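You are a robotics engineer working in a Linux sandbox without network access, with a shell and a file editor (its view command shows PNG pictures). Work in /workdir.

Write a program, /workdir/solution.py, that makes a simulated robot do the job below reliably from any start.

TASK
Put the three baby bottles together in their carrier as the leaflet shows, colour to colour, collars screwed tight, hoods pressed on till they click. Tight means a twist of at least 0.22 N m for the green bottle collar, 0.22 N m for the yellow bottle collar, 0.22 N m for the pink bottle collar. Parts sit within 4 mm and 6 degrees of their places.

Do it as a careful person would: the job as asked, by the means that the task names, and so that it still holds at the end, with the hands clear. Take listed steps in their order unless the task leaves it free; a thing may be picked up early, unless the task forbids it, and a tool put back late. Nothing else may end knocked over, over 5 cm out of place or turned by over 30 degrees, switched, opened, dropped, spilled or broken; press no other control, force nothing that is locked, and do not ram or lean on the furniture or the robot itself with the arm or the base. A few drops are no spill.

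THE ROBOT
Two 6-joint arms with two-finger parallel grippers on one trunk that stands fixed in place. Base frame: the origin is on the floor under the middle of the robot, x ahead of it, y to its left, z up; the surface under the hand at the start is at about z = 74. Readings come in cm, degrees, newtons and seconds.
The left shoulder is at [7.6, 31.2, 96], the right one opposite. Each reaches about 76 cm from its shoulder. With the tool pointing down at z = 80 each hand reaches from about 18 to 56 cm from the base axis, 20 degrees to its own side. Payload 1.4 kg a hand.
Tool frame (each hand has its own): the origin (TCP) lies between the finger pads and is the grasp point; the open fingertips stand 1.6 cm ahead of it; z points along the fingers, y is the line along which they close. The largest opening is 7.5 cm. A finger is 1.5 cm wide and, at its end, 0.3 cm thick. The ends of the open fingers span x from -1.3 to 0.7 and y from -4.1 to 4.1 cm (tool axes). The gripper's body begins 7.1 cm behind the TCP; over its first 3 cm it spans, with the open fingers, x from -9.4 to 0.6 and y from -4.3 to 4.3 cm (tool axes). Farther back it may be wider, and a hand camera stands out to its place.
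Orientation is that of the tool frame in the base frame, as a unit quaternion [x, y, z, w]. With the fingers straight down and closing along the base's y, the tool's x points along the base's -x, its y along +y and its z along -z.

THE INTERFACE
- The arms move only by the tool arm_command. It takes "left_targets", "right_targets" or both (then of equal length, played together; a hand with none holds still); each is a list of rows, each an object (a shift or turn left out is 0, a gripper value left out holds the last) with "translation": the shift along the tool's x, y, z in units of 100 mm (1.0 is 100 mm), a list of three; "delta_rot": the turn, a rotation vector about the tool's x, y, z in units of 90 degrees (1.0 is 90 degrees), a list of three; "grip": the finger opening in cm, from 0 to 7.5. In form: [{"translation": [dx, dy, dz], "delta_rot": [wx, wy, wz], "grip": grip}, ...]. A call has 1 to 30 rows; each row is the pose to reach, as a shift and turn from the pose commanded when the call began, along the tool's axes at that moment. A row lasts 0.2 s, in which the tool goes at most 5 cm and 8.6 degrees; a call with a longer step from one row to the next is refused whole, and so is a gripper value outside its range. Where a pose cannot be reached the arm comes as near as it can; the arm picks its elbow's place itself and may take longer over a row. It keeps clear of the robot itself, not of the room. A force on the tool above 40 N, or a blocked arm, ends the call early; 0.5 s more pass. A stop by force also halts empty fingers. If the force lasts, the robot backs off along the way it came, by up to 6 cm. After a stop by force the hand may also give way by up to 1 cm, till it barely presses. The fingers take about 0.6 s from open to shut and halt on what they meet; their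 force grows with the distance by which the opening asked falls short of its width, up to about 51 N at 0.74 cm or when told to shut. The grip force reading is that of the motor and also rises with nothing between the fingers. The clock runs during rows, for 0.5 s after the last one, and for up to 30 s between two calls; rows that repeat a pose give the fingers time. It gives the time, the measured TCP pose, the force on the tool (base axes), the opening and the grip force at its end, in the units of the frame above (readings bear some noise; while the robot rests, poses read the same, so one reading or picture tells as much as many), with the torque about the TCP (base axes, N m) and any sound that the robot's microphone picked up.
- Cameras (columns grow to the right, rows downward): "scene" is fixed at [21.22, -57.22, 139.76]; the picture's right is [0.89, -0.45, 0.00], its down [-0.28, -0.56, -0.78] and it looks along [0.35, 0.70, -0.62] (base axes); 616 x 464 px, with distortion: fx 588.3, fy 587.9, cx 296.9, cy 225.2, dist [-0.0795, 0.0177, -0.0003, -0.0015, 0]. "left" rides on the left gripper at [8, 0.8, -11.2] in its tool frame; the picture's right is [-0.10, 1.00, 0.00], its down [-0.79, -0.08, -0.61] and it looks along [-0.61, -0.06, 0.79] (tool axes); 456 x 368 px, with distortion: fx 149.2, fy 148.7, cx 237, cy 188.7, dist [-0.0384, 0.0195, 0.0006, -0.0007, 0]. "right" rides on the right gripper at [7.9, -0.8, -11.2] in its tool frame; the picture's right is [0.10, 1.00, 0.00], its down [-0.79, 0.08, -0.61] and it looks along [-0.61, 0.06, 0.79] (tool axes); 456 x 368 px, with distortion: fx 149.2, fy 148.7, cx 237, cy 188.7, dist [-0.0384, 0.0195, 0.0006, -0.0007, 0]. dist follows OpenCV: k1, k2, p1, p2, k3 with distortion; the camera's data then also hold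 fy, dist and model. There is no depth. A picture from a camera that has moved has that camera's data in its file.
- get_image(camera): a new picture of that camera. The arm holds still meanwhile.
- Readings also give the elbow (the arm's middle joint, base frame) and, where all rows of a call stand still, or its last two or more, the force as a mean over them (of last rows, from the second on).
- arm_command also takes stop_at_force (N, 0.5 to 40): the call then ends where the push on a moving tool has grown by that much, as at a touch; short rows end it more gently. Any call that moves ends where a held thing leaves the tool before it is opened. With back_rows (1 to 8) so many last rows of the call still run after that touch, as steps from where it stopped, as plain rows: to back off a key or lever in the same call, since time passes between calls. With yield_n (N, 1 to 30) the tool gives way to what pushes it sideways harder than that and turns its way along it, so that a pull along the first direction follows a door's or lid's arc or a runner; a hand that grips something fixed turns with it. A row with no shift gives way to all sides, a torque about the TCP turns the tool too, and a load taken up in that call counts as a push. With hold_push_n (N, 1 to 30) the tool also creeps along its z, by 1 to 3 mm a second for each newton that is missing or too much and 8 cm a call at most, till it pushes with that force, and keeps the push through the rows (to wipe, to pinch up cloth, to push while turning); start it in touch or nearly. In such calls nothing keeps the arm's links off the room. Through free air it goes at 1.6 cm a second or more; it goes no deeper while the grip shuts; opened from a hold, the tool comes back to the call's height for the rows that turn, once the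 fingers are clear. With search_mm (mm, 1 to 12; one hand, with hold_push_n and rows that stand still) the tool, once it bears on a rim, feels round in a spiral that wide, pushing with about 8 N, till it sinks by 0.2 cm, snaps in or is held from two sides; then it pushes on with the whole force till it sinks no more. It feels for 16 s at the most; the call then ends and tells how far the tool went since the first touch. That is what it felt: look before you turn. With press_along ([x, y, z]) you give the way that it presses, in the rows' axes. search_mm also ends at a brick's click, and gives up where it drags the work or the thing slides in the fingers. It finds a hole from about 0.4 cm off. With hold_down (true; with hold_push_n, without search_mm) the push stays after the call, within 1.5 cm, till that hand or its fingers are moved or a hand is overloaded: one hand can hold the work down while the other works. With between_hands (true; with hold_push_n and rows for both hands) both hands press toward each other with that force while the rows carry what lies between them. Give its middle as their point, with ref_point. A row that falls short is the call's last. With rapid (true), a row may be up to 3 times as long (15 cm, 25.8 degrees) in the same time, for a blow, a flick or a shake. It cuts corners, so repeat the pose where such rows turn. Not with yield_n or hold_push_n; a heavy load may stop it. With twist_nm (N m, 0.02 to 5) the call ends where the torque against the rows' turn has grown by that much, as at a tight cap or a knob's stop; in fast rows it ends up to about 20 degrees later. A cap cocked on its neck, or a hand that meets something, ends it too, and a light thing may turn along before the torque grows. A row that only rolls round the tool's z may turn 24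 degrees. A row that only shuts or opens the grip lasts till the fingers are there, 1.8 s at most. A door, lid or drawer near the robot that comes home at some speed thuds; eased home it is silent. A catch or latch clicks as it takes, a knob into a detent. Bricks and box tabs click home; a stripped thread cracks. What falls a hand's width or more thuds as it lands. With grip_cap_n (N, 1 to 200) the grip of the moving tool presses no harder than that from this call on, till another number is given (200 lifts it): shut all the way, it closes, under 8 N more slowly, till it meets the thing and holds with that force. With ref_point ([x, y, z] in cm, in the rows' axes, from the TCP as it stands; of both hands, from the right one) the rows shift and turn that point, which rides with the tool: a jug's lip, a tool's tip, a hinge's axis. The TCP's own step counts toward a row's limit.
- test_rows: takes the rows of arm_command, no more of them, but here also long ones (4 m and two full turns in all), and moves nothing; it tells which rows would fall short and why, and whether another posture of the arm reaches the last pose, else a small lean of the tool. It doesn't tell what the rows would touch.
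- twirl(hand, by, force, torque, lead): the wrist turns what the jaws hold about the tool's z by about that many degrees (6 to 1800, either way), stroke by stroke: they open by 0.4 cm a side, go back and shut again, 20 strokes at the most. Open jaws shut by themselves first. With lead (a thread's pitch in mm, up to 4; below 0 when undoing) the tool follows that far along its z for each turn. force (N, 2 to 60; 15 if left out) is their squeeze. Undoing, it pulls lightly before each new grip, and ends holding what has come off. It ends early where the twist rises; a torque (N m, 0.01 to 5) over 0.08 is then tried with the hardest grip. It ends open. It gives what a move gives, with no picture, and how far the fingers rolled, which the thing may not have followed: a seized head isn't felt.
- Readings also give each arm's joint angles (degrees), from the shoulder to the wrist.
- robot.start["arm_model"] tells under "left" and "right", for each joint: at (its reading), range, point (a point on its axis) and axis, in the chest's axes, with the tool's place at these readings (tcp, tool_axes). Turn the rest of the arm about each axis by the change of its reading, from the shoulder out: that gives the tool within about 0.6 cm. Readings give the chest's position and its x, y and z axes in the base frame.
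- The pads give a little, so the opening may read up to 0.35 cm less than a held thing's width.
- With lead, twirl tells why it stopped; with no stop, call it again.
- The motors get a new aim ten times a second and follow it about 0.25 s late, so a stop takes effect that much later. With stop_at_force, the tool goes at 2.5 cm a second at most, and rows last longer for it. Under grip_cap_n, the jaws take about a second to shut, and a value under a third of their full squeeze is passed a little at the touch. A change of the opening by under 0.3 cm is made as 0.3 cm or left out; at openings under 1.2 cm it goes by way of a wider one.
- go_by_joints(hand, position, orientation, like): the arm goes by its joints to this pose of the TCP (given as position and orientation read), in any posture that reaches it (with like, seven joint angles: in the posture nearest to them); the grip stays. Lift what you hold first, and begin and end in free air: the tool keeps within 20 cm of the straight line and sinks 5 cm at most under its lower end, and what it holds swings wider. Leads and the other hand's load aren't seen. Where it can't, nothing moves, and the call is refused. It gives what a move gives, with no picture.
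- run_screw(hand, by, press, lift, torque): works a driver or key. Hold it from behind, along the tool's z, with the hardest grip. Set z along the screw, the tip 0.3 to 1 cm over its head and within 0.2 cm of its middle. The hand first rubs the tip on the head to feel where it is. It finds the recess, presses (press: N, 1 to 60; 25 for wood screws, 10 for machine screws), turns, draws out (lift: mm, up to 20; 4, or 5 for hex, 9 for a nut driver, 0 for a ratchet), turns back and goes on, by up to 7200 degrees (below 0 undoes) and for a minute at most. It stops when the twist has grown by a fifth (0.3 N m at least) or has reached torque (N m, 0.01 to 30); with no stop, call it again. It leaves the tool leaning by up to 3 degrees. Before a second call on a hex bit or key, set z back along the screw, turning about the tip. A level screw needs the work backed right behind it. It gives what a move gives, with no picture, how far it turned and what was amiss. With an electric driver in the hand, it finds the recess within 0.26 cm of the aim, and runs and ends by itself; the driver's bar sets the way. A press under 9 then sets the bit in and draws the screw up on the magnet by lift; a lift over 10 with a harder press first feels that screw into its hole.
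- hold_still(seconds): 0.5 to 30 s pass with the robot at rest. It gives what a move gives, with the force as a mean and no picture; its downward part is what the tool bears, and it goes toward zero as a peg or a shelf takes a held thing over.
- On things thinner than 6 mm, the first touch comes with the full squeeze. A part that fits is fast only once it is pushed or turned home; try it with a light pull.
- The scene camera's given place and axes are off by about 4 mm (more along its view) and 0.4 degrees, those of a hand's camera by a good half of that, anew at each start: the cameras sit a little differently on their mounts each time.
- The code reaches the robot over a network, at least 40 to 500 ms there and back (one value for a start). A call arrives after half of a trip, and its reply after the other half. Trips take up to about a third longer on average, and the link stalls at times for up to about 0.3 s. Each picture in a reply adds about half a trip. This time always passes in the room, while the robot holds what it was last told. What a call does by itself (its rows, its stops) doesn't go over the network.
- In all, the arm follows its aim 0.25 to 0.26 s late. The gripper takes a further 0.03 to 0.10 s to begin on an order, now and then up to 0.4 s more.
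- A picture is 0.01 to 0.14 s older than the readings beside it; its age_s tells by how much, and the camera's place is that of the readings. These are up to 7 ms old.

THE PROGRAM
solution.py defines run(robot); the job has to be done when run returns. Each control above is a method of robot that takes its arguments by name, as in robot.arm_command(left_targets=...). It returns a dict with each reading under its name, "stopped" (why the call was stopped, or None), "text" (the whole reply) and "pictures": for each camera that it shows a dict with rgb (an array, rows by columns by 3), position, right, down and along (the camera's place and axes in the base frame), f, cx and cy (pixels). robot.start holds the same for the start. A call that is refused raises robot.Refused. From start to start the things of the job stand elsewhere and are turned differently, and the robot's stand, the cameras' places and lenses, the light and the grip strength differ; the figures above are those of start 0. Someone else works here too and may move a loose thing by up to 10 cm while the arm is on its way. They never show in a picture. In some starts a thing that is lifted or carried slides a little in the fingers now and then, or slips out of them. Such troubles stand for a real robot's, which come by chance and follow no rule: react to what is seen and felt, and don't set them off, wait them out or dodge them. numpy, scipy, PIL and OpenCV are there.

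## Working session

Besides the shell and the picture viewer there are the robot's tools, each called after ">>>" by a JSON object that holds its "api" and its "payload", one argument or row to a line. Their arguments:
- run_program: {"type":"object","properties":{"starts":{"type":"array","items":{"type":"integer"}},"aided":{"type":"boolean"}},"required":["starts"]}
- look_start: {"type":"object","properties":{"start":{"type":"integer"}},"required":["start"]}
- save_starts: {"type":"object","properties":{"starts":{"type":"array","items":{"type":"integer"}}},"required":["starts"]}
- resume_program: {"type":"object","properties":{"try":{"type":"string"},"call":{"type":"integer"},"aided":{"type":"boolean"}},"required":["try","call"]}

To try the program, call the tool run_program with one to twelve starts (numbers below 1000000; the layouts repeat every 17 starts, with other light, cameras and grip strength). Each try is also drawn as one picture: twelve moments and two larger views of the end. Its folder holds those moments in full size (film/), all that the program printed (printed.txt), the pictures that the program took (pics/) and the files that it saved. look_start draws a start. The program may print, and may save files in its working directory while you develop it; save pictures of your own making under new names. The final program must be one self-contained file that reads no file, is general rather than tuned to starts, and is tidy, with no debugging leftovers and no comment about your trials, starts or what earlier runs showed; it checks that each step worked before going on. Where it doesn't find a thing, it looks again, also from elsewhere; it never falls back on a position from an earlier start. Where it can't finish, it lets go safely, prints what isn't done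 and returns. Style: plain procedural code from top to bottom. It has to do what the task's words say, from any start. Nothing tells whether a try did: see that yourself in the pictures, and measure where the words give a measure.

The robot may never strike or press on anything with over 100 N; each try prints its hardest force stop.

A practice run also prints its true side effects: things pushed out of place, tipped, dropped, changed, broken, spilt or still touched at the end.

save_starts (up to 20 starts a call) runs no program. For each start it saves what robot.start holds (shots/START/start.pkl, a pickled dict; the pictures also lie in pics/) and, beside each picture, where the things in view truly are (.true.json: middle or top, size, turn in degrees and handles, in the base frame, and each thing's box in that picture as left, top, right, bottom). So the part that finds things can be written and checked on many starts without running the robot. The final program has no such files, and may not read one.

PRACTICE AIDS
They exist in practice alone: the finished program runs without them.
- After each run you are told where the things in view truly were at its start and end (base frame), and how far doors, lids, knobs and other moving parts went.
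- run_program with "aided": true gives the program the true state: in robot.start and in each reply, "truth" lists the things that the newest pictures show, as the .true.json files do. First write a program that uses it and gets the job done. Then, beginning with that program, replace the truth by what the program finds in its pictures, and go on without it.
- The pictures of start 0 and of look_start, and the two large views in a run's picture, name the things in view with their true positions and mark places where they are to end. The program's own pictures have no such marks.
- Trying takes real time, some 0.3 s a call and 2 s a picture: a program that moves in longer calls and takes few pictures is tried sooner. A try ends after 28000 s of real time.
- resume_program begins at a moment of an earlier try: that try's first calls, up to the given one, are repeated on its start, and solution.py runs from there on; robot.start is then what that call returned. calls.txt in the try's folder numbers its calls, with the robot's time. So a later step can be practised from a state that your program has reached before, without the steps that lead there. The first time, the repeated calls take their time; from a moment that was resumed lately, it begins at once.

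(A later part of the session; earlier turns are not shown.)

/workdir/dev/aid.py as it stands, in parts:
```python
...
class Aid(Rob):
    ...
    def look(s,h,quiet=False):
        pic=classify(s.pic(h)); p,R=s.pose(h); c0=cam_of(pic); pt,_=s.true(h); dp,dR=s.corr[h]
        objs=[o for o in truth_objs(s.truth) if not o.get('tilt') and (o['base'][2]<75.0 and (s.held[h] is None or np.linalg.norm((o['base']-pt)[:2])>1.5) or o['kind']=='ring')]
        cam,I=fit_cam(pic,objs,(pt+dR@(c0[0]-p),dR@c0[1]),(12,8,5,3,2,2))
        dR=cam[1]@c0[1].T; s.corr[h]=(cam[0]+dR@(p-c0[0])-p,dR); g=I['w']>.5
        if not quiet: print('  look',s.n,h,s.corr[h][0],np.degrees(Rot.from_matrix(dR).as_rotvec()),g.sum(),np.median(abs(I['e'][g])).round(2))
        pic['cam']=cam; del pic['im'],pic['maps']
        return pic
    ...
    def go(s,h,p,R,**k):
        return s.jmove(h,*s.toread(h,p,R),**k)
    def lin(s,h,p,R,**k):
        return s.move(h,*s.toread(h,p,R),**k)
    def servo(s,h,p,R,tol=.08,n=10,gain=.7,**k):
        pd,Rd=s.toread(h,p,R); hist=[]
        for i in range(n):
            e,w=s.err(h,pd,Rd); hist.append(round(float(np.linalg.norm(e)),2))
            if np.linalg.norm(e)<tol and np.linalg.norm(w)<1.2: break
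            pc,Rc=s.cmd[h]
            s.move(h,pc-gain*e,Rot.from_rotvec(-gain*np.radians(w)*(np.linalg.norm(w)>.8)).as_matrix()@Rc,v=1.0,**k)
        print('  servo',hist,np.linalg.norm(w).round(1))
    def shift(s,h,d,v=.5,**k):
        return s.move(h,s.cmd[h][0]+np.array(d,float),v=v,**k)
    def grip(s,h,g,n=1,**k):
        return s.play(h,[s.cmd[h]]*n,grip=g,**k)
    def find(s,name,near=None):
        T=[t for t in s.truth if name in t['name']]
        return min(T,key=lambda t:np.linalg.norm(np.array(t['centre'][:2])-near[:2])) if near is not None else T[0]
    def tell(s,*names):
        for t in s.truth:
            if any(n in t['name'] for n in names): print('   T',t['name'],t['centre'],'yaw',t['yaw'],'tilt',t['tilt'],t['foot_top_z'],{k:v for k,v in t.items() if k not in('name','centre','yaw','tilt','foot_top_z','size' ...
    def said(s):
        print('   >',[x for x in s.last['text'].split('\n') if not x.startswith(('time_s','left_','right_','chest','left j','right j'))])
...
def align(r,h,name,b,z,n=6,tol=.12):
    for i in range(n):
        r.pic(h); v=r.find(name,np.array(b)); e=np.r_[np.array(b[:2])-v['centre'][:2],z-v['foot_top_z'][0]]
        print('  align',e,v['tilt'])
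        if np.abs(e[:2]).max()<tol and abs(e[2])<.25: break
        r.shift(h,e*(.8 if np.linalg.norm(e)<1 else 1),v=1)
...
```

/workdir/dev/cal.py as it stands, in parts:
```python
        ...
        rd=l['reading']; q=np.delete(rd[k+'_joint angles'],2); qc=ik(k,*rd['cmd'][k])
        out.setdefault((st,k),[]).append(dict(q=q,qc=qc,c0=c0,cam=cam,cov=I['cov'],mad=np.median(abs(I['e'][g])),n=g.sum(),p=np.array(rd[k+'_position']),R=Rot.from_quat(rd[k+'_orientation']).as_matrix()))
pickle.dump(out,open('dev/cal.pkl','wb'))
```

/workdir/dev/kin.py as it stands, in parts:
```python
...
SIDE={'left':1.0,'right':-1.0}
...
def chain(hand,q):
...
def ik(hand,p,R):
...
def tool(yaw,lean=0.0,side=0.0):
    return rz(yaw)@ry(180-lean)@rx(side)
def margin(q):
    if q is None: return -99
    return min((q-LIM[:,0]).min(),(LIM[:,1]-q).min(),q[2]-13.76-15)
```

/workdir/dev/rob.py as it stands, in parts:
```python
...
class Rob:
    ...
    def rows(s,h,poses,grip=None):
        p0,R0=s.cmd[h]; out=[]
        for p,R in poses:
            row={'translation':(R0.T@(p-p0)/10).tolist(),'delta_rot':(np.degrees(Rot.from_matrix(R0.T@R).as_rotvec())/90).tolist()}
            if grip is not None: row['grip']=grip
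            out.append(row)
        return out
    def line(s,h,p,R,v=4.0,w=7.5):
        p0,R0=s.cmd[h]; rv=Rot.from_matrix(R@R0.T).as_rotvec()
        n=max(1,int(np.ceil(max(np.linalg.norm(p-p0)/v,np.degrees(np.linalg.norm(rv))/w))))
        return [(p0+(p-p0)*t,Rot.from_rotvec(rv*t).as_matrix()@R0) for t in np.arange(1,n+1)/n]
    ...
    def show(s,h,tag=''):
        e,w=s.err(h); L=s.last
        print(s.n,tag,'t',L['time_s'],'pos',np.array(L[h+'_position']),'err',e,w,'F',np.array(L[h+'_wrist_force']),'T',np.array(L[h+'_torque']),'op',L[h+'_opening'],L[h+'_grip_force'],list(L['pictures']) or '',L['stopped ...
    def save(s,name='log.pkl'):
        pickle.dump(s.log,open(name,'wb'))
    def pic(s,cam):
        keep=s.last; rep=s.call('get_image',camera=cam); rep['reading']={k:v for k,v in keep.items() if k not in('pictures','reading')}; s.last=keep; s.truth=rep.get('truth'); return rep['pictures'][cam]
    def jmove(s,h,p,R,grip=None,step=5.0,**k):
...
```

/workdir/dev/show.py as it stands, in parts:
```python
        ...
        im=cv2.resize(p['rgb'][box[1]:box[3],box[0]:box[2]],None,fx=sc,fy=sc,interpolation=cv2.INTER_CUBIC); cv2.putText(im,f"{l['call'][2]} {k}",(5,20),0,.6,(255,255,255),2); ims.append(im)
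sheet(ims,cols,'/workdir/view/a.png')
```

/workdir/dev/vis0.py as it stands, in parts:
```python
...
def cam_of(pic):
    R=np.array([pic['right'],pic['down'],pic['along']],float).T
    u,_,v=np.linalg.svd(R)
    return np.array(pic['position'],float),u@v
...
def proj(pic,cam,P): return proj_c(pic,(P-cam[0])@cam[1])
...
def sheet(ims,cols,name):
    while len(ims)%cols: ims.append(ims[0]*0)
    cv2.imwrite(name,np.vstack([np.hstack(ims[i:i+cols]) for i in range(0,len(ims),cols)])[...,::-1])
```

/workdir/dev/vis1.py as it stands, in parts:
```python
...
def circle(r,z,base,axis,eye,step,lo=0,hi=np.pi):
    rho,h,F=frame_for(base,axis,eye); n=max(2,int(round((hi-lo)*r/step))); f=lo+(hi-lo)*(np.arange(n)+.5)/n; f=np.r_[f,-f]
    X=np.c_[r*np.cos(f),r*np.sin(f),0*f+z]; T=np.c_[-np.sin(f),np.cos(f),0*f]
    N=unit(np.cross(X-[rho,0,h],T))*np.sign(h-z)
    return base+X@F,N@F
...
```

```bash
cd /workdir; cat runs/022_start4/printed.txt | grep -v "^   > \['stops so far: 1, the hardest at 42 N'\]" | cut -c1-220; tail -2 runs/022_start4/calls.txt
```

```text
  look 3 left [ 0.58 -0.07 -0.29] [ 1.79  2.3  -1.83] 374 0.32
4 [38.22 20.39 94.67] F [ 0.2 -0.4 -2.9] T [ 0.05 -0.06  0.05] g 6.54 0.0 | b [38.4, 20.5, 80.3] 0 c [38.3, 20.4, 88.9] 0 [86.9, 90.9]
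  servo [1.74, 0.54, 0.17, 0.07] 0.5
  look 9 left [ 0.46  0.11 -0.24] [ 1.68  2.67 -1.65] 455 0.35
  servo [0.22, 0.16, 0.05] 0.5
13 [38.06 20.46 93.25] F [-1.1 -0.3  1.7] T [-0.03  0.06  0.02] g 0.0 1.5 | b [38.4, 20.5, 80.3] 0 c [38.3, 20.4, 88.9] 0 [86.9, 90.9]
15 [38.11 20.45 93.02] F [-0.6 -0.5  2.3] T [-0.03  0.09 -0.01] g 0.0 1.8 | b [38.4, 20.5, 80.3] 0 c [38.3, 20.4, 88.9] 0 [86.9, 90.9]
17 [38.05 20.38 92.75] F [0.9 0.2 2. ] T [-0.01  0.04 -0.03] g 0.0 1.9 | b [38.4, 20.5, 80.3] 0 c [38.3, 20.4, 88.9] 0 [86.9, 90.9]
19 [38.02 20.37 92.5 ] F [-0.9  1.3  2.2] T [-0.07  0.06 -0.01] g 0.0 1.7 | b [38.4, 20.5, 80.3] 0 c [38.3, 20.4, 88.9] 0 [86.9, 90.9]
21 [37.9  20.42 92.32] F [ 3.9 -0.6  7.9] T [-0.05  0.08 -0.01] g 0.0 2.0 | b [38.4, 20.5, 80.3] 0 c [38.3, 20.5, 88.8] 0 [86.8, 90.9]
23 [37.87 20.54 92.18] F [ 4.1 -1.3 13.1] T [ 0.02  0.1  -0.05] g 0.0 1.7 | b [38.4, 20.5, 80.3] 0 c [38.2, 20.6, 88.8] 0 [86.8, 90.8]
25 [37.75 20.55 92.11] F [ 3.1 -0.7 15.8] T [-0.01  0.12 -0.03] g 0.0 1.8 | b [38.3, 20.5, 80.3] 1 c [38.1, 20.6, 88.8] 1 [86.8, 90.9]
27 [37.76 20.57 92.06] F [ 3.4 -0.6 19.6] T [ 0.04  0.15 -0.04] g 0.0 1.6 | b [38.3, 20.5, 80.3] 1 c [38.1, 20.6, 88.8] 1 [86.8, 90.8]
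29 [37.72 20.55 91.98] F [ 1.9 -0.3 21.7] T [ 0.04  0.12 -0.03] g 0.0 1.5 | b [38.3, 20.5, 80.3] 1 c [38.1, 20.6, 88.8] 1 [86.7, 90.8]
31 [37.6  20.56 91.87] F [ 2.3 -0.3 23.3] T [ 0.04  0.14 -0.08] g 0.0 1.5 | b [38.3, 20.5, 80.3] 1 c [38.1, 20.6, 88.8] 1 [86.7, 90.8]
33 [37.54 20.61 91.78] F [ 2.4 -0.5 26.8] T [ 0.05  0.15 -0.05] g 0.0 1.6 | b [38.3, 20.5, 80.3] 1 c [38.1, 20.6, 88.8] 1 [86.7, 90.8]
35 [37.5  20.62 91.64] F [ 2.3 -1.7 30.3] T [ 0.07  0.14 -0.03] g 0.0 1.1 | b [38.3, 20.6, 80.3] 1 c [38.1, 20.6, 88.8] 1 [86.7, 90.8]
37 [37.49 20.7  91.38] F [ 2.2 -0.5 30.8] T [ 0.1   0.17 -0.04] g 0.0 1.7 | b [38.3, 20.6, 80.3] 1 c [38.1, 20.7, 88.8] 1 [86.7, 90.8]
39 [37.49 20.71 91.31] F [ 3.7 -2.2 35.1] T [ 0.07  0.18 -0.02] g 0.0 2.0 | b [38.3, 20.6, 80.3] 1 c [38.1, 20.7, 88.7] 1 [86.7, 90.8]
41 [38.35 20.44 93.65] F [-2.7  1.  -2.2] T [ 0.01 -0.08 -0.03] g 0.0 1.7 | b [38.3, 20.5, 80.3] 0 c [38.4, 20.5, 88.9] 0 [86.9, 90.9]
463 507.6 s arm_command
464 507.7 s get_image
```

```bash
cd /workdir; cat > solution.py <<'E'
import sys, os, time, pickle
sys.path.insert(0,'/workdir/dev')
import numpy as np
from aid import *
def run(robot):
    r=Aid(robot)
    r.jmove('right',[22,-48,98],tool(-10))
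    r.jmove('left',[28,12,92],tool(-40))
    P=[(np.array([22,y,80.]),tool(-60)) for y in (12,8,4,0,-4,-8,-4,0,4,8)]
    t=time.time(); rep=robot.test_rows(left_targets=r.rows('left',P)); print(time.time()-t); print({k:v for k,v in rep.items() if k not in('truth','pictures')})
    P=[(np.array([x,10,80.]),tool(0)) for x in (26,22,18,14,10,14,18,22,26,70,90)]
    t=time.time(); rep=robot.test_rows(left_targets=r.rows('left',P)); print(time.time()-t); print({k:v for k,v in rep.items() if k not in('truth','pictures')})
    P=[(np.array([x,10,80.]),tool(0)) for x in (26,30)]
    t=time.time(); rep=robot.test_rows(left_targets=r.rows('left',P)); print(time.time()-t); print({k:v for k,v in rep.items() if k not in('truth','pictures')})
    r.pic('scene')
E
```

```text
(no output)
```

>>> {"api": "run_program", "payload": {
  "starts": [4],
  "aided": true
}}

```text
start 4: the program ran to its end; ended at 5 s after 6 calls; force stops 0; side effects: none; picture: runs/023_start4/film.png
truly, at the start (base frame, cm): bottle carrier middle [38.3, 11.3, 75.9], turned -89.0 degrees; green sleeved bottle middle [27.0, 13.0, 79.6], turned -83.0 degrees; vent tube middle [29.8, 36.9, 79.3], turned -64.0 degrees; teat middle [40.3, -8.2, 76.1], turned 87.0 degrees; yellow sleeved bottle middle [26.1, 25.5, 79.6], turned -51.0 degrees; vent tube middle [35.7, 39.7, 79.3], turned -64.0 degrees; teat middle [47.7, -1.9, 76.1], turned 100.0 degrees; pink sleeved bottle middle [47.9, 20.6, 79.6], turned 73.0 degrees; vent tube middle [41.5, 42.5, 79.3], turned -64.0 degrees; teat middle [30.4, 4.2, 76.1], turned -15.0 degrees; green bottle collar middle [42.1, -20.8, 75.3], turned 89.0 degrees; green bottle hood middle [20.0, -5.4, 76.0], turned -134.0 degrees; yellow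 bottle collar middle [36.7, -33.7, 75.3], turned -71.0 degrees; yellow bottle hood middle [29.8, -8.7, 76.0], turned 160.0 degrees; pink bottle collar middle [56.4, -30.8, 75.3], turned -25.0 degrees; pink bottle hood middle [19.5, -15.7, 76.0], turned 61.0 degrees
truly, at the end (base frame, cm): bottle carrier middle [38.3, 11.3, 75.9], turned -89.0 degrees; green sleeved bottle middle [27.0, 13.0, 79.6], turned -83.0 degrees; vent tube middle [29.8, 36.9, 79.3], turned -64.0 degrees; teat middle [40.3, -8.2, 76.1], turned 87.0 degrees; yellow sleeved bottle middle [26.1, 25.5, 79.6], turned -51.0 degrees; vent tube middle [35.7, 39.7, 79.3], turned -64.0 degrees; teat middle [47.7, -1.9, 76.1], turned 100.0 degrees; pink sleeved bottle middle [47.9, 20.6, 79.6], turned 73.0 degrees; vent tube middle [41.5, 42.5, 79.3], turned -64.0 degrees; teat middle [30.4, 4.2, 76.1], turned -15.0 degrees; green bottle collar middle [42.1, -20.8, 75.3], turned 89.0 degrees; green bottle hood middle [20.0, -5.4, 76.0], turned -134.0 degrees; yellow bottle collar middle [36.7, -33.7, 75.3], turned -71.0 degrees; yellow bottle hood middle [29.8, -8.7, 76.0], turned 160.0 degrees; pink bottle collar middle [56.4, -30.8, 75.3], turned -25.0 degrees; pink bottle hood middle [19.5, -15.7, 76.0], turned 61.0 degrees
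0.1806929111480713
{'stopped': None, 'text': "left hand would fall short: row 2, 3, 4, 5, 6, 7, 8, 9, 10 (row 2: the arm would meet the robot's body; short by 3.4 cm and 0.0 degrees; no clear posture reaches the last pose from here; it does with the tool turned by [-8.0, 13.0, 0.0] degrees about the base axes)", 'left hand would fall short': "row 2, 3, 4, 5, 6, 7, 8, 9, 10 (row 2: the arm would meet the robot's body; short by 3.4 cm and 0.0 degrees; no clear posture reaches the last pose from here; it does with the tool turned by [-8.0, 13.0, 0.0] degrees about the base axes)"}
0.20081377029418945
{'stopped': None, 'text': "left hand would fall short: row 4, 5, 6, 10, 11 (row 4: the arm would meet the robot's body; short by 3.2 cm and 0.0 degrees; no clear posture reaches the last pose from here)", 'left hand would fall short': "row 4, 5, 6, 10, 11 (row 4: the arm would meet the robot's body; short by 3.2 cm and 0.0 degrees; no clear posture reaches the last pose from here)"}
0.08441019058227539
{'stopped': None, 'text': 'every row is in reach', 'every row is in reach': ''}
```

```bash
cd /workdir; cat runs/023_start4/printed.txt | cut -c1-2500; tail -5 runs/023_start4/calls.txt
```

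```text
0.1806929111480713
{'stopped': None, 'text': "left hand would fall short: row 2, 3, 4, 5, 6, 7, 8, 9, 10 (row 2: the arm would meet the robot's body; short by 3.4 cm and 0.0 degrees; no clear posture reaches the last pose from here; it does with the tool turned by [-8.0, 13.0, 0.0] degrees about the base axes)", 'left hand would fall short': "row 2, 3, 4, 5, 6, 7, 8, 9, 10 (row 2: the arm would meet the robot's body; short by 3.4 cm and 0.0 degrees; no clear posture reaches the last pose from here; it does with the tool turned by [-8.0, 13.0, 0.0] degrees about the base axes)"}
0.20081377029418945
{'stopped': None, 'text': "left hand would fall short: row 4, 5, 6, 10, 11 (row 4: the arm would meet the robot's body; short by 3.2 cm and 0.0 degrees; no clear posture reaches the last pose from here)", 'left hand would fall short': "row 4, 5, 6, 10, 11 (row 4: the arm would meet the robot's body; short by 3.2 cm and 0.0 degrees; no clear posture reaches the last pose from here)"}
0.08441019058227539
{'stopped': None, 'text': 'every row is in reach', 'every row is in reach': ''}
2 4.8 s arm_command
3 4.8 s test_rows
4 4.9 s test_rows
5 4.9 s test_rows
6 5.0 s get_image
```

```bash
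cd /workdir; cat > solution.py <<'E'
import sys, os, time, pickle, re
sys.path.insert(0,'/workdir/dev')
import numpy as np
from aid import *
def run(robot):
    r=Aid(robot); rng=np.random.default_rng(0); out=[]
    for h,o in (('left','right'),('right','left')):
        s=SIDE[h]
        r.jmove(o,[18,-s*52,98],tool(-s*40)); r.jmove(h,[36,s*20,90],tool(0))
        p0,R0=r.cmd[h]
        for i in range(700 if h=='left' else 250):
            while 1:
                p=np.array([rng.uniform(12,30),s*rng.uniform(-15,45),rng.uniform(75,98)]); yaw=s*rng.uniform(-150,90); lean=rng.choice([0,0,rng.uniform(-20,40)])
                R=tool(yaw,lean); p1=np.array([35,np.clip(p[1]*s,10,30)*s,p[2]]); 
                if margin(ik(h,p,R))>0 and margin(ik(h,p1,R))>0: break
            rep=robot.test_rows(**{h+'_targets':r.rows(h,[(p1,R),(p,R)])})
            out.append((h,p1,p,yaw,lean,rep['text']))
    pickle.dump(out,open('reach.pkl','wb'))
E
```

```text
(no output)
```

>>> {"api": "run_program", "payload": {
  "starts": [4],
  "aided": true
}}

```text
start 4: the program ran to its end; ended at 64 s after 954 calls; force stops 0; side effects: none; picture: runs/024_start4/film.png
truly, at the start (base frame, cm): bottle carrier middle [38.3, 11.3, 75.9], turned -89.0 degrees; green sleeved bottle middle [27.0, 13.0, 79.6], turned -83.0 degrees; vent tube middle [29.8, 36.9, 79.3], turned -64.0 degrees; teat middle [40.3, -8.2, 76.1], turned 87.0 degrees; yellow sleeved bottle middle [26.1, 25.5, 79.6], turned -51.0 degrees; vent tube middle [35.7, 39.7, 79.3], turned -64.0 degrees; teat middle [47.7, -1.9, 76.1], turned 100.0 degrees; pink sleeved bottle middle [47.9, 20.6, 79.6], turned 73.0 degrees; vent tube middle [41.5, 42.5, 79.3], turned -64.0 degrees; teat middle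 [30.4, 4.2, 76.1], turned -15.0 degrees; green bottle collar middle [42.1, -20.8, 75.3], turned 89.0 degrees; green bottle hood middle [20.0, -5.4, 76.0], turned -134.0 degrees; yellow bottle collar middle [36.7, -33.7, 75.3], turned -71.0 degrees; yellow bottle hood middle [29.8, -8.7, 76.0], turned 160.0 degrees; pink bottle collar middle [56.4, -30.8, 75.3], turned -25.0 degrees; pink bottle hood middle [19.5, -15.7, 76.0], turned 61.0 degrees
truly, at the end (base frame, cm): bottle carrier middle [38.3, 11.3, 75.9], turned -89.0 degrees; green sleeved bottle middle [27.0, 13.0, 79.6], turned -83.0 degrees; vent tube middle [29.8, 36.9, 79.3], turned -64.0 degrees; teat middle [40.3, -8.2, 76.1], turned 87.0 degrees; yellow sleeved bottle middle [26.1, 25.5, 79.6], turned -51.0 degrees; vent tube middle [35.7, 39.7, 79.3], turned -64.0 degrees; teat middle [47.7, -1.9, 76.1], turned 100.0 degrees; pink sleeved bottle middle [47.9, 20.6, 79.6], turned 73.0 degrees; vent tube middle [41.5, 42.5, 79.3], turned -64.0 degrees; teat middle [30.4, 4.2, 76.1], turned -15.0 degrees; green bottle collar middle [42.1, -20.8, 75.3], turned 89.0 degrees; green bottle hood middle [20.0, -5.4, 76.0], turned -134.0 degrees; yellow bottle collar middle [36.7, -33.7, 75.3], turned -71.0 degrees; yellow bottle hood middle [29.8, -8.7, 76.0], turned 160.0 degrees; pink bottle collar middle [56.4, -30.8, 75.3], turned -25.0 degrees; pink bottle hood middle [19.5, -15.7, 76.0], turned 61.0 degrees
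```

```bash
cd /workdir/dev; cat > selfc.py <<'E'
import pickle,re,collections
from kin import *
D=pickle.load(open('/workdir/runs/024_start4/reach.pkl','rb'))
print(collections.Counter(re.sub(r'[-\d.]+','#',d[5])[:90] for d in D).most_common(12))
B=[];F=[]
for h,p1,p,yaw,lean,t in D:
    m=re.search(r"short: row 2 \(row 2: the arm would meet the robot's body; short by ([\d.]+) cm",t)
    R=tool(yaw,lean)
    if m: B.append((h,p+(p1-p)/np.linalg.norm(p1-p)*float(m[1]),yaw,lean))
    elif 'every' in t: F.append((h,p,yaw,lean))
print(len(B),len(F))
if __name__=='__main__':
    import matplotlib; matplotlib.use('Agg'); import matplotlib.pyplot as plt
    fig,ax=plt.subplots(2,3,figsize=(15,10))
    for S,c in((F,'g'),(B,'r')):
        Q=np.array([ik(h,p,tool(y,l)) for h,p,y,l in S]); M=np.array([[1,SIDE[s[0]],1] for s in S])
        C=np.array([p+tool(y,l)@[8,0,-11.2] for h,p,y,l in S])*M; W=np.array([p-tool(y,l)@[4.4,0,16.63] for h,p,y,l in S])*M
        ax[0,0].plot(Q[:,0],Q[:,1],c+'.'); ax[0,1].plot(C[:,0],C[:,1],c+'.'); ax[0,2].plot(C[:,0],C[:,2],c+'.'); ax[1,0].plot(W[:,0],W[:,1],c+'.'); ax[1,1].plot(W[:,0],W[:,2],c+'.'); ax[1,2].plot(Q[:,2],Q[:,3],c+'.')
    for a,t in zip(ax.flat,['q1 q2','cam xy','cam xz','W xy','W xz','q3 q4']): a.set_title(t); a.grid()
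    plt.tight_layout(); plt.savefig('/workdir/view/a.png',dpi=80)
E
python3 selfc.py
```

```text
[('every row is in reach', 633), ("left hand would fall short: row # (row #: the arm would meet the robot's body; short by # ", 229), ("right hand would fall short: row # (row #: the arm would meet the robot's body; short by #", 88)]
317 633Traceback (most recent call last):
  File "/workdir/dev/selfc.py", line 13, in <module>
    import matplotlib; matplotlib.use('Agg'); import matplotlib.pyplot as plt
    ^^^^^^^^^^^^^^^^^
ModuleNotFoundError: No module named 'matplotlib'
```

```bash
cd /workdir/dev; cat > plot.py <<'E'
import numpy as np, cv2
def plot(series,title='',size=(480,420)):
    W,H=size; im=np.full((H,W,3),255,np.uint8); A=np.vstack([np.c_[x,y] for x,y,c in series]); lo,hi=np.nanmin(A,0),np.nanmax(A,0); hi=hi+1e-9
    f=lambda x,y:(int(45+(x-lo[0])/(hi[0]-lo[0])*(W-55)),int(H-25-(y-lo[1])/(hi[1]-lo[1])*(H-45)))
    for k in (0,1):
        st=10**np.floor(np.log10((hi[k]-lo[k])/4)); st*= [1,2,5,10][int(np.argmax((hi[k]-lo[k])/(st*np.array([1,2,5,10]))<10))]
        for v in np.arange(np.ceil(lo[k]/st)*st,hi[k],st):
            a,b=(f(v,lo[1]),f(v,hi[1])) if k==0 else (f(lo[0],v),f(hi[0],v)); cv2.line(im,a,b,(220,220,220)); cv2.putText(im,f'{v:.4g}',(a[0]-10,H-8) if k==0 else (2,a[1]+4),0,.38,(0,0,0))
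    for x,y,c in series:
        for u,v in zip(x,y):
            if np.isfinite(u+v): cv2.circle(im,f(u,v),2,{'r':(220,0,0),'g':(0,170,0),'b':(0,0,255),'k':(0,0,0),'m':(200,0,200)}[c],-1)
    cv2.putText(im,title,(50,14),0,.5,(0,0,0)); return im
E
python3 - <<'E'
import sys; sys.path.insert(0,'/workdir/dev')
s=open('/workdir/dev/selfc.py').read().split("if __name__")[0]; open('/workdir/dev/selfc.py','w').write(s)
from selfc import *; from plot import plot; from vis0 import sheet
P=[[] for _ in range(6)]
for S,c in((F,'g'),(B,'r')):
    Q=np.array([ik(h,p,tool(y,l)) for h,p,y,l in S]); M=np.array([[1,SIDE[s[0]],1] for s in S])
    C=np.array([p+tool(y,l)@[8,0,-11.2] for h,p,y,l in S])*M; W=np.array([p-tool(y,l)@[4.4,0,16.63] for h,p,y,l in S])*M
    for k,(a,b) in enumerate([(Q[:,0],Q[:,1]),(C[:,0],C[:,1]),(C[:,0],C[:,2]),(W[:,0],W[:,1]),(W[:,0],W[:,2]),(Q[:,2],Q[:,3])]): P[k].append((a,b,c))
sheet([plot(p,t) for p,t in zip(P,['q1 q2','cam xy','cam xz','W xy','W xz','q3 q4'])],3,'/workdir/view/a.png')
E
```

```text
[('every row is in reach', 633), ("left hand would fall short: row # (row #: the arm would meet the robot's body; short by # ", 229), ("right hand would fall short: row # (row #: the arm would meet the robot's body; short by #", 88)]
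317 633
```

View /workdir/view/a.png

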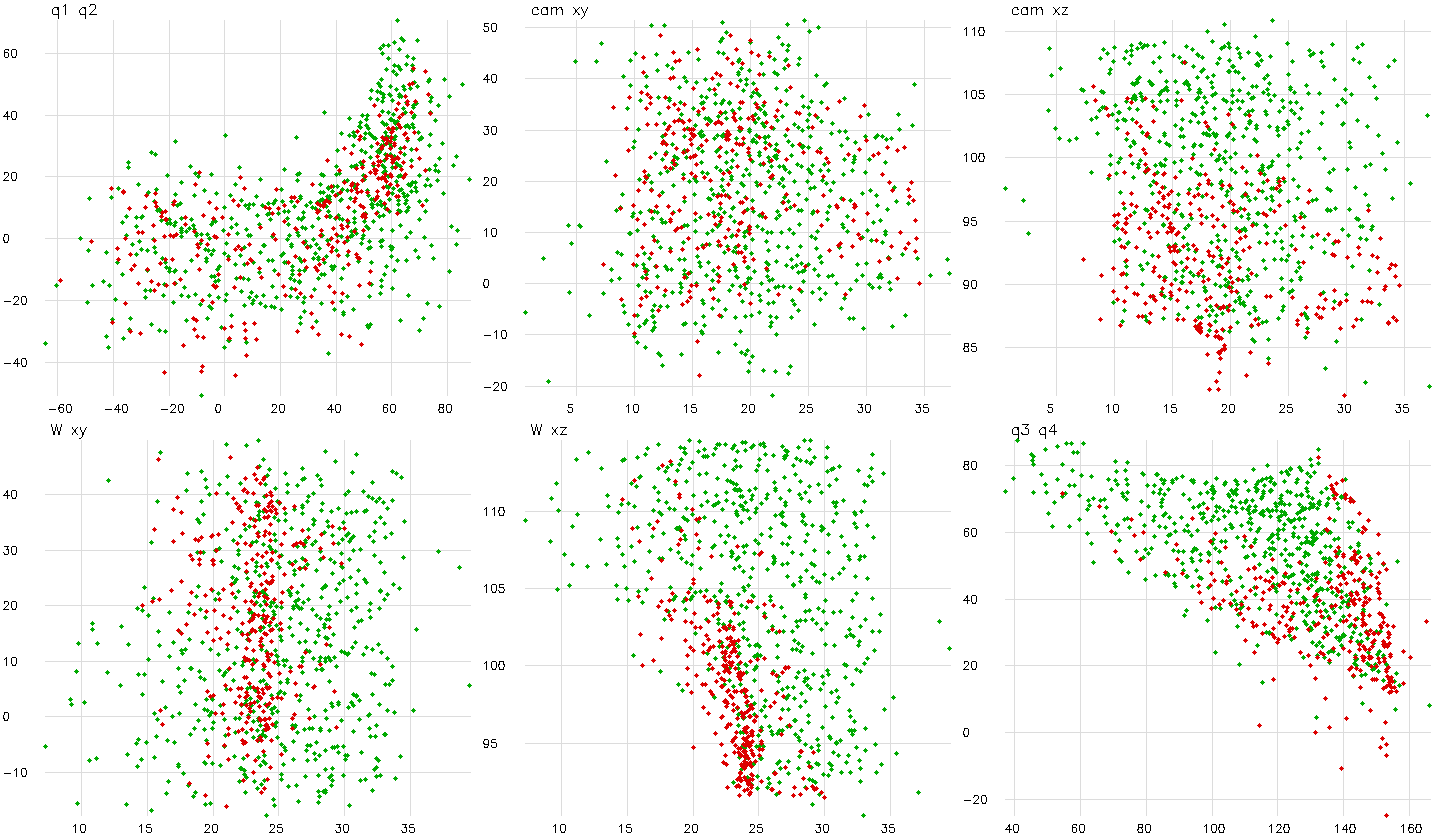

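```bash
cd /workdir/dev; cat > selfc2.py <<'E'
from selfc import *
from scipy.optimize import least_squares
from plot import plot; from vis0 import sheet
np.set_printoptions(precision=1,suppress=True,linewidth=170)
def feats(S):
    o=[]
    for h,p,y,l in S:
        R=tool(y,l); q=ik(h,p,R); pts=chain(h,q)[2]; m=np.array([1,SIDE[h],1])
        o.append((p*m,R*m[:,None]*m[None,:],pts*m,q))
    return [np.array(z) for z in zip(*o)]
fb,ff=feats(B),feats(F)
def box(P,a,z0,z1,b=60):
    d=np.stack([P[...,0]-a,abs(P[...,1])-b,np.maximum(z0-P[...,2],P[...,2]-z1)],-1)
    return np.linalg.norm(np.maximum(d,0),axis=-1)+np.minimum(d.max(-1),0)
def clear(x,f):
    p,R,pts,q=f; T=lambda v:p+R@np.array(v)
    W=pts[:,4]; Fp=pts[:,3]
    sph=[(W,x[3]),(Fp,x[4]),(T([x[5],0,x[6]]),x[7]),(T([x[8],0,x[9]]),x[10]),(p,x[11]),(T([-4.4,3,-9]),x[12]),(T([-4.4,-3,-9]),x[12])]
    d=[box(c,x[0],x[1],x[2])-r for c,r in sph]
    d+=[np.linalg.norm(c-[6,30,x[13]],axis=1)-r-x[14] for c,r in sph]
    return np.array(d)
best=None; rng=np.random.default_rng(0)
for t in range(30):
    x0=np.array([10,80,98,13,10,8,-11,2,-6,-8,5,3,5,100,5.])+rng.normal(size=15)*2
    s=least_squares(lambda x:np.r_[clear(x,fb).min(0),np.minimum(clear(x,ff).min(0),0),.01*(x-x0)],x0,loss='soft_l1',f_scale=.3)
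    if best is None or s.cost<best.cost: best=s; print(s.cost,s.x)
x=best.x; d=clear(x,fb); e=d.min(0); print(np.percentile(e,[1,5,25,50,75,95,99]),np.percentile(clear(x,ff).min(0),[0,1,5])); print(np.bincount(d.argmin(0)))
for i in np.argsort(-e)[:25]: print(round(e[i],1),B[i][0],fb[0][i],round(B[i][2]),round(B[i][3]),'W',fb[2][i,4],'cam',fb[0][i]+fb[1][i]@[8,0,-11.2],fb[3][i])
E
python3 selfc2.py
```

```text
[('every row is in reach', 633), ("left hand would fall short: row # (row #: the arm would meet the robot's body; short by # ", 229), ("right hand would fall short: row # (row #: the arm would meet the robot's body; short by #", 88)]
317 633
48.75824196644324 [ 27.4  83.1  99.9  -3.4  -0.   -0.1  -6.6  -6.4  -3.8 -17.3  -3.5  -7.9  -7.6  94.9  18. ]
35.14750337076734 [ 27.5  83.1  99.7  -3.5   0.2  -1.1  -6.3  -6.5   7.3 -10.2  -7.9  -7.8  -7.4  94.2  17.6]
29.749971142166228 [ 27.3  80.9  94.8  -2.3  -3.   -1.8  -4.4  -5.4   6.4 -13.3  -6.4  -6.5  -5.3  96.7  16.6]
27.195608890085467 [ 20.8  84.1  87.2   1.5   3.6   6.1 -11.8  -0.1  -4.2  -7.2   3.1  -0.1  -0.2  95.3  10.7]
[-2.1 -1.1 -0.2  0.1  0.3  0.8  1.1] [-1.1 -0.7 -0. ]
[  0   0  32 164  70   0   0   1   0  29  13   8]
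1.3 right [22.1  1.6 83.1] 49 28 W [19.6  4.6 99.8] cam [14.1 11.  89.2] [ 61.9   8.  134.4  10.2  95.9  11.3]
1.1 left [16.6 34.4 93. ] 83 -3 W [ 17.3  39.5 109.4] cam [ 15.7  27.  104.5] [-40.2 -27.2 137.1  72.   88.2  42.8]
1.1 left [17.8 33.7 92.9] -56 0 W [ 20.3  30.  109.5] cam [ 13.4  40.3 104.1] [  0.  -29.1 137.8  71.3  90.  -56.1]
1.1 left [31.9  6.  76.8] 0 34 W [26.3  6.  93.1] cam [19.   6.  81.7] [ 49.8  25.1 131.4   0.1 115.1  44.4]
1.0 right [25.  30.2 82.1] 54 35 W [21.5 35.1 98.2] cam [17.4 40.7 86.5] [-18.2 -14.6 158.2  24.3  56.4 -68.8]
1.0 left [17.1 25.1 93.9] 51 5 W [ 19.   27.4 110.9] cam [ 11.5  18.2 104.4] [ 11.4 -32.8 136.3  74.1  94.5  62.2]
1.0 right [27.4  7.3 77.9] 46 39 W [22.6 12.3 93.6] cam [18.2 16.8 81.6] [ 47.   12.9 153.1 -24.6  90.6   0.7]
1.0 right [17.4 29.1 93.5] -54 0 W [ 20.   32.7 110.1] cam [ 12.7  22.7 104.7] [-10.8 -29.4 136.6  72.8  90.   43.1]
0.9 right [21.6  6.6 84.2] 101 0 W [ 20.8   2.2 100.8] cam [23.1 14.4 95.4] [ 62.   17.2 117.5  45.3  90.  -38.6]
0.9 left [21.   5.4 82.8] 48 7 W [22.5  7.1 99.9] cam [14.7 -1.5 92.9] [ 54.2  12.7 126.1  42.8  97.1 102.2]
0.9 left [20.9 39.5 82.9] 48 0 W [23.8 42.8 99.5] cam [15.5 33.6 94.1] [-35.7   0.1 141.6  38.3  90.   12.1]
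0.9 right [19.6 31.9 92.8] 64 35 W [ 16.9  37.3 108.9] cam [13.9 43.6 97.3] [-33.7 -30.1 139.7  75.6  55.  -99. ]
0.9 right [18.4 27.  88.4] 92 -8 W [ 18.2  20.3 104.2] cam [ 18.6  33.3 100.6] [ 38.6 -20.7 145.6  60.   96.6 -53. ]
0.9 left [20.7 28.3 90.6] 8 0 W [ 25.1  28.9 107.2] cam [ 12.8  27.2 101.8] [  3.4 -15.8 135.2  60.6  90.   11.1]
0.8 left [21.8 18.9 84. ] -122 0 W [ 19.5  15.1 100.7] cam [26.  25.7 95.2] [ 47.6  -6.  144.   42.   90.  -73.9]
0.8 right [13.6 22.2 91.9] -12 -13 W [ 21.4  23.8 107.1] cam [  8.4  21.1 104.5] [ 21.9 -18.5 137.6  71.6  82.9  33.2]
0.7 right [20.1  5.9 82.9] 37 0 W [23.6  3.3 99.6] cam [13.7 10.7 94.1] [ 56.6  19.8 117.4  42.8  90.   19.8]
0.7 left [21.3 24.9 83.4] -70 0 W [ 22.9  20.8 100. ] cam [18.6 32.4 94.6] [ 28.7  -6.9 146.6  40.4  90.  -40.9]
0.7 left [20.8 30.7 90.7] 4 0 W [ 25.2  31.  107.4] cam [ 12.8  30.1 101.9] [ -3.  -15.6 134.7  60.9  90.    1.4]
0.7 right [21.  24.3 83.6] -64 0 W [ 23.   28.3 100.2] cam [17.5 17.2 94.8] [  5.7 -12.7 150.6  42.1  90.   69.5]
0.7 left [19.3 20.7 83.2] 27 0 W [23.3 22.7 99.8] cam [12.2 17.1 94.4] [ 22.9  -7.8 147.9  39.9  90.   49.6]
0.7 left [27.6  2.6 75.8] -139 0 W [24.3 -0.3 92.4] cam [33.6  7.8 87. ] [ 58.9  35.6 112.5  31.8  90.  -80. ]
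0.7 right [20.7 17.3 82.7] 47 0 W [23.7 14.1 99.4] cam [15.3 23.2 93.9] [ 42.    4.3 137.6  38.1  90.   -5.3]
0.7 left [27.5 13.2 75.7] -139 0 W [24.2 10.3 92.3] cam [33.6 18.4 86.9] [ 47.3  22.9 135.6  21.5  90.  -92. ]
0.6 right [20.5 19.1 83.6] 44 0 W [ 23.6  16.  100.2] cam [14.8 24.7 94.8] [ 38.4   0.1 139.5  40.4  90.   -6.1]
```

```bash
cd /workdir; python3 - <<'E'
import sys; sys.path.insert(0,'dev')
from vis0 import *
ims=[]
for s in (4,7,11,13):
    S=pickle.load(open(f'shots/{s}/start.pkl','rb')); p=S['pictures']['scene']; cam=cam_of(p); im=p['rgb'].copy()
    for z in (84,87):
        P=np.array([[20.8,y,z] for y in np.arange(-50,50,1.)]+[[x,s*50,z] for s in(-1,1) for x in np.arange(0,20,1.)])
        for u,v in proj(p,cam,P): cv2.circle(im,(int(u),int(v)),1,(255,0,0),-1)
    ims.append(im)
sheet(ims,2,'view/a.png')
E
```

```text
(no output)
```

View /workdir/view/a.png

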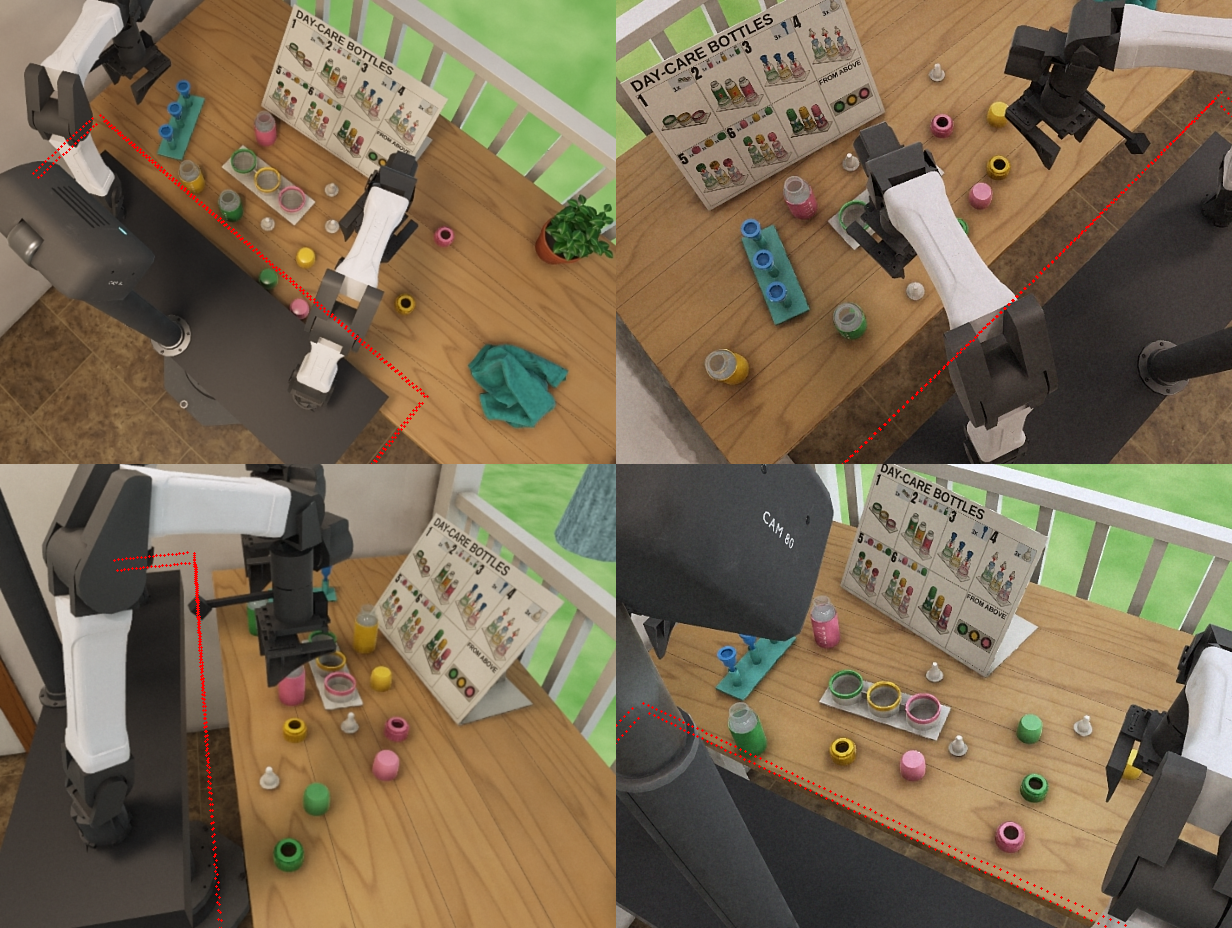

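```bash
cd /workdir; cat > solution.py <<'E'
import sys, os
sys.path.insert(0,'/workdir/dev')
import numpy as np
from aid import *
def run(robot):
    r=Aid(robot)
    try: main(r)
    finally: r.save()
def st(r,h):
    r.pic(h); b=r.find('green sleeved'); c=r.find('green bottle hood'); L=r.last
    print(r.n,np.array(L[h+'_position']),'F',np.array(L[h+'_wrist_force']),'T',np.array(L[h+'_torque']),'g',L[h+'_opening'],L[h+'_grip_force'],'| b',b['centre'],b['tilt'],'c',c['centre'],c['tilt'],c['foot_top_z']); r.said()
def main(r):
    h='left'; r.held[h]=1; r.shift(h,[0,0,8],v=2); r.look(h); b=np.array(r.find('green sleeved')['centre']); r.held[h]=None
    R=tool(-25,-20); r.go(h,[28,2,92],tool(-40)); r.go(h,[24,-5.4,85],R); r.said(); r.look(h); c=np.r_[r.find('green bottle hood')['centre'][:2],76.3]
    r.lin(h,c+[1.5,0,4.5],R,v=1); r.said(); r.look(h); r.servo(h,c+[.5,0,2.5],R,.15,n=4); r.said(); r.lin(h,c,R,v=.5); r.look(h); r.servo(h,c,R,.15,n=4); r.said()
    r.grip(h,0,grip_cap_n=15); r.held[h]=1; st(r,h)
    r.shift(h,[4,0,8],v=2); r.go(h,[28,8,93],tool(-30,-20)); R=tool(-30,-20); r.go(h,[b[0],b[1],93.5],R); r.look(h)
    align(r,h,'green bottle hood',b,90.8)
    align(r,h,'green bottle hood',b,88.2)
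    for i in range(8):
        r.shift(h,[0,0,-.3]); st(r,h)
        if r.last['left_wrist_force'][2]>8: break
    r.grip(h,6.5); r.shift(h,[0,0,6],v=1); r.look(h);  R=tool(-30); r.go(h,[b[0],b[1],95],R);st(r,h)
    r.grip(h,0,grip_cap_n=10); r.look(h); r.servo(h,[b[0],b[1],93],R,.1)
    for i in range(24):
        r.shift(h,[0,0,-.25]); st(r,h)
        if r.last['left_wrist_force'][2]>34: break
    r.shift(h,[0,0,4]); st(r,h)
E
```

```text
(no output)
```

>>> {"api": "resume_program", "payload": {
  "try": "017_start4",
  "call": 358,
  "aided": true
}}

```text
start 4: the program crashed; ended at 482 s after 56 calls; force stops 0; side effects: none; picture: runs/025_start4/film.png
truly, at the start (base frame, cm): bottle carrier middle [38.3, 11.3, 75.9], turned -89.0 degrees; green sleeved bottle middle [27.0, 13.0, 79.6], turned -83.0 degrees; vent tube middle [29.8, 36.9, 79.3], turned -64.0 degrees; teat middle [40.3, -8.2, 76.1], turned 87.0 degrees; yellow sleeved bottle middle [26.1, 25.5, 79.6], turned -51.0 degrees; vent tube middle [35.7, 39.7, 79.3], turned -64.0 degrees; teat middle [47.7, -1.9, 76.1], turned 100.0 degrees; pink sleeved bottle middle [47.9, 20.6, 79.6], turned 73.0 degrees; vent tube middle [41.5, 42.5, 79.3], turned -64.0 degrees; teat middle [30.4, 4.2, 76.1], turned -15.0 degrees; green bottle collar middle [42.1, -20.8, 75.3], turned 89.0 degrees; green bottle hood middle [20.0, -5.4, 76.0], turned -134.0 degrees; yellow bottle collar middle [36.7, -33.7, 75.3], turned -71.0 degrees; yellow bottle hood middle [29.8, -8.7, 76.0], turned 160.0 degrees; pink bottle collar middle [56.4, -30.8, 75.3], turned -25.0 degrees; pink bottle hood middle [19.5, -15.7, 76.0], turned 61.0 degrees
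truly, at the end (base frame, cm): bottle carrier middle [38.7, 12.5, 75.9], turned -88.0 degrees; green sleeved bottle middle [38.5, 20.5, 80.3], turned 136.0 degrees; teat middle [40.3, -8.2, 76.1], turned 87.0 degrees; yellow sleeved bottle middle [26.1, 25.5, 79.6], turned -51.0 degrees; vent tube middle [35.7, 39.7, 79.3], turned -64.0 degrees; teat middle [47.7, -1.9, 76.1], turned 100.0 degrees; pink sleeved bottle middle [47.9, 20.6, 79.6], turned 73.0 degrees; vent tube middle [41.5, 42.5, 79.3], turned -64.0 degrees; green bottle collar middle [38.5, 20.5, 86.2], turned 109.0 degrees; green bottle hood middle [38.4, 20.5, 89.0], turned -141.0 degrees; yellow bottle collar middle [36.7, -33.7, 75.3], turned -71.0 degrees; yellow bottle hood middle [29.8, -8.7, 76.0], turned 160.0 degrees; pink bottle collar middle [56.4, -30.8, 75.3], turned -25.0 degrees; pink bottle hood middle [19.5, -15.7, 76.0], turned 61.0 degrees; drying stand middle [35.7, 39.7, 76.5], turned -64.0 degrees; bottle leaflet middle [65.0, 7.6, 87.3], turned -86.0 degrees
7 0.2] 3
  align [0.1 0.2 0.3] 4
  align [ 0.   0.2 -2.3] 4
  align [ 0.8 -0.3 -0.5] 3
  align [0. 0. 0.] 3
39 [37.79 20.58 90.26] F [-1.1  0.2  1.7] T [-0.05  0.03  0.04] g 4.4 16.0 | b [38.5, 20.5, 80.3] 0 c [38.5, 20.5, 90.2] 3 [88.1, 92.4]
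   > ['stops so far: 1, the hardest at 42 N']
41 [37.74 20.56 89.9 ] F [ 0.  -0.6  1.2] T [-0.02  0.08  0.04] g 4.4 15.7 | b [38.5, 20.5, 80.3] 0 c [38.5, 20.6, 89.9] 3 [87.7, 92.0]
   > ['stops so far: 1, the hardest at 42 N']
43 [37.67 20.61 89.65] F [-0.7  0.   1.6] T [0.   0.05 0.06] g 4.4 15.8 | b [38.5, 20.5, 80.3] 0 c [38.4, 20.6, 89.6] 3 [87.5, 91.8]
   > ['stops so far: 1, the hardest at 42 N']
45 [37.7  20.59 89.44] F [-0.4  0.   2.5] T [-0.02  0.04  0.04] g 4.4 16.2 | b [38.5, 20.5, 80.3] 0 c [38.4, 20.6, 89.4] 3 [87.3, 91.6]
   > ['stops so far: 1, the hardest at 42 N']
47 [37.83 20.56 89.13] F [-0.4  0.8  2.1] T [-0.06  0.06  0.08] g 4.4 15.6 | b [38.5, 20.5, 80.3] 0 c [38.5, 20.5, 89.1] 3 [87.0, 91.3]
   > ['stops so far: 1, the hardest at 42 N']
49 [37.64 20.79 89.02] F [ 0.  -0.4  5.4] T [-0.02 -0.06  0.02] g 4.4 16.5 | b [38.5, 20.6, 80.3] 1 c [38.4, 20.8, 89.1] 2 [86.9, 91.2]
   > ['stops so far: 1, the hardest at 42 N']
51 [37.49 20.88 88.96] F [-2.6 -0.2  7.8] T [-0.01 -0.08  0.05] g 4.4 16.7 | b [38.4, 20.6, 80.4] 2 c [38.2, 20.9, 89.0] 2 [86.9, 91.2]
   > ['stops so far: 1, the hardest at 42 N']
53 [37.33 20.95 88.92] F [ 0.3 -1.  10. ] T [ 0.01 -0.09  0.02] g 4.4 15.5 | b [38.3, 20.7, 80.4] 3 c [37.9, 21.0, 89.1] 3 [86.9, 91.2]
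   > ['stops so far: 1, the hardest at 42 N']
  look 56 left [ 0.62 -0.03 -0.13] [ 1.27  2.25 -2.  ] 350 0.28
Traceback (most recent call last):
  File "solution.py", line 7, in run
    try: main(r)
         ~~~~^^^
  File "solution.py", line 23, in main
    r.grip(h,6.5); r.shift(h,[0,0,6],v=1); r.look(h);  R=tool(-30); r.go(h,[b[0],b[1],95],R);st(r,h)
                                                                    ~~~~^^^^^^^^^^^^^^^^^^^^
  File "/workdir/dev/aid.py", line 20, in go
    return s.jmove(h,*s.toread(h,p,R),**k)
           ~~~~~~~^^^^^^^^^^^^^^^^^^^^^^^^
  File "/workdir/dev/rob.py", line 48, in jmove
    P=[fk(h,q0+(q1-q0)*i/n) for i in range(n+1)]
                ~~^~~
TypeError: unsupported operand type(s) for -: 'float' and 'NoneType'
```

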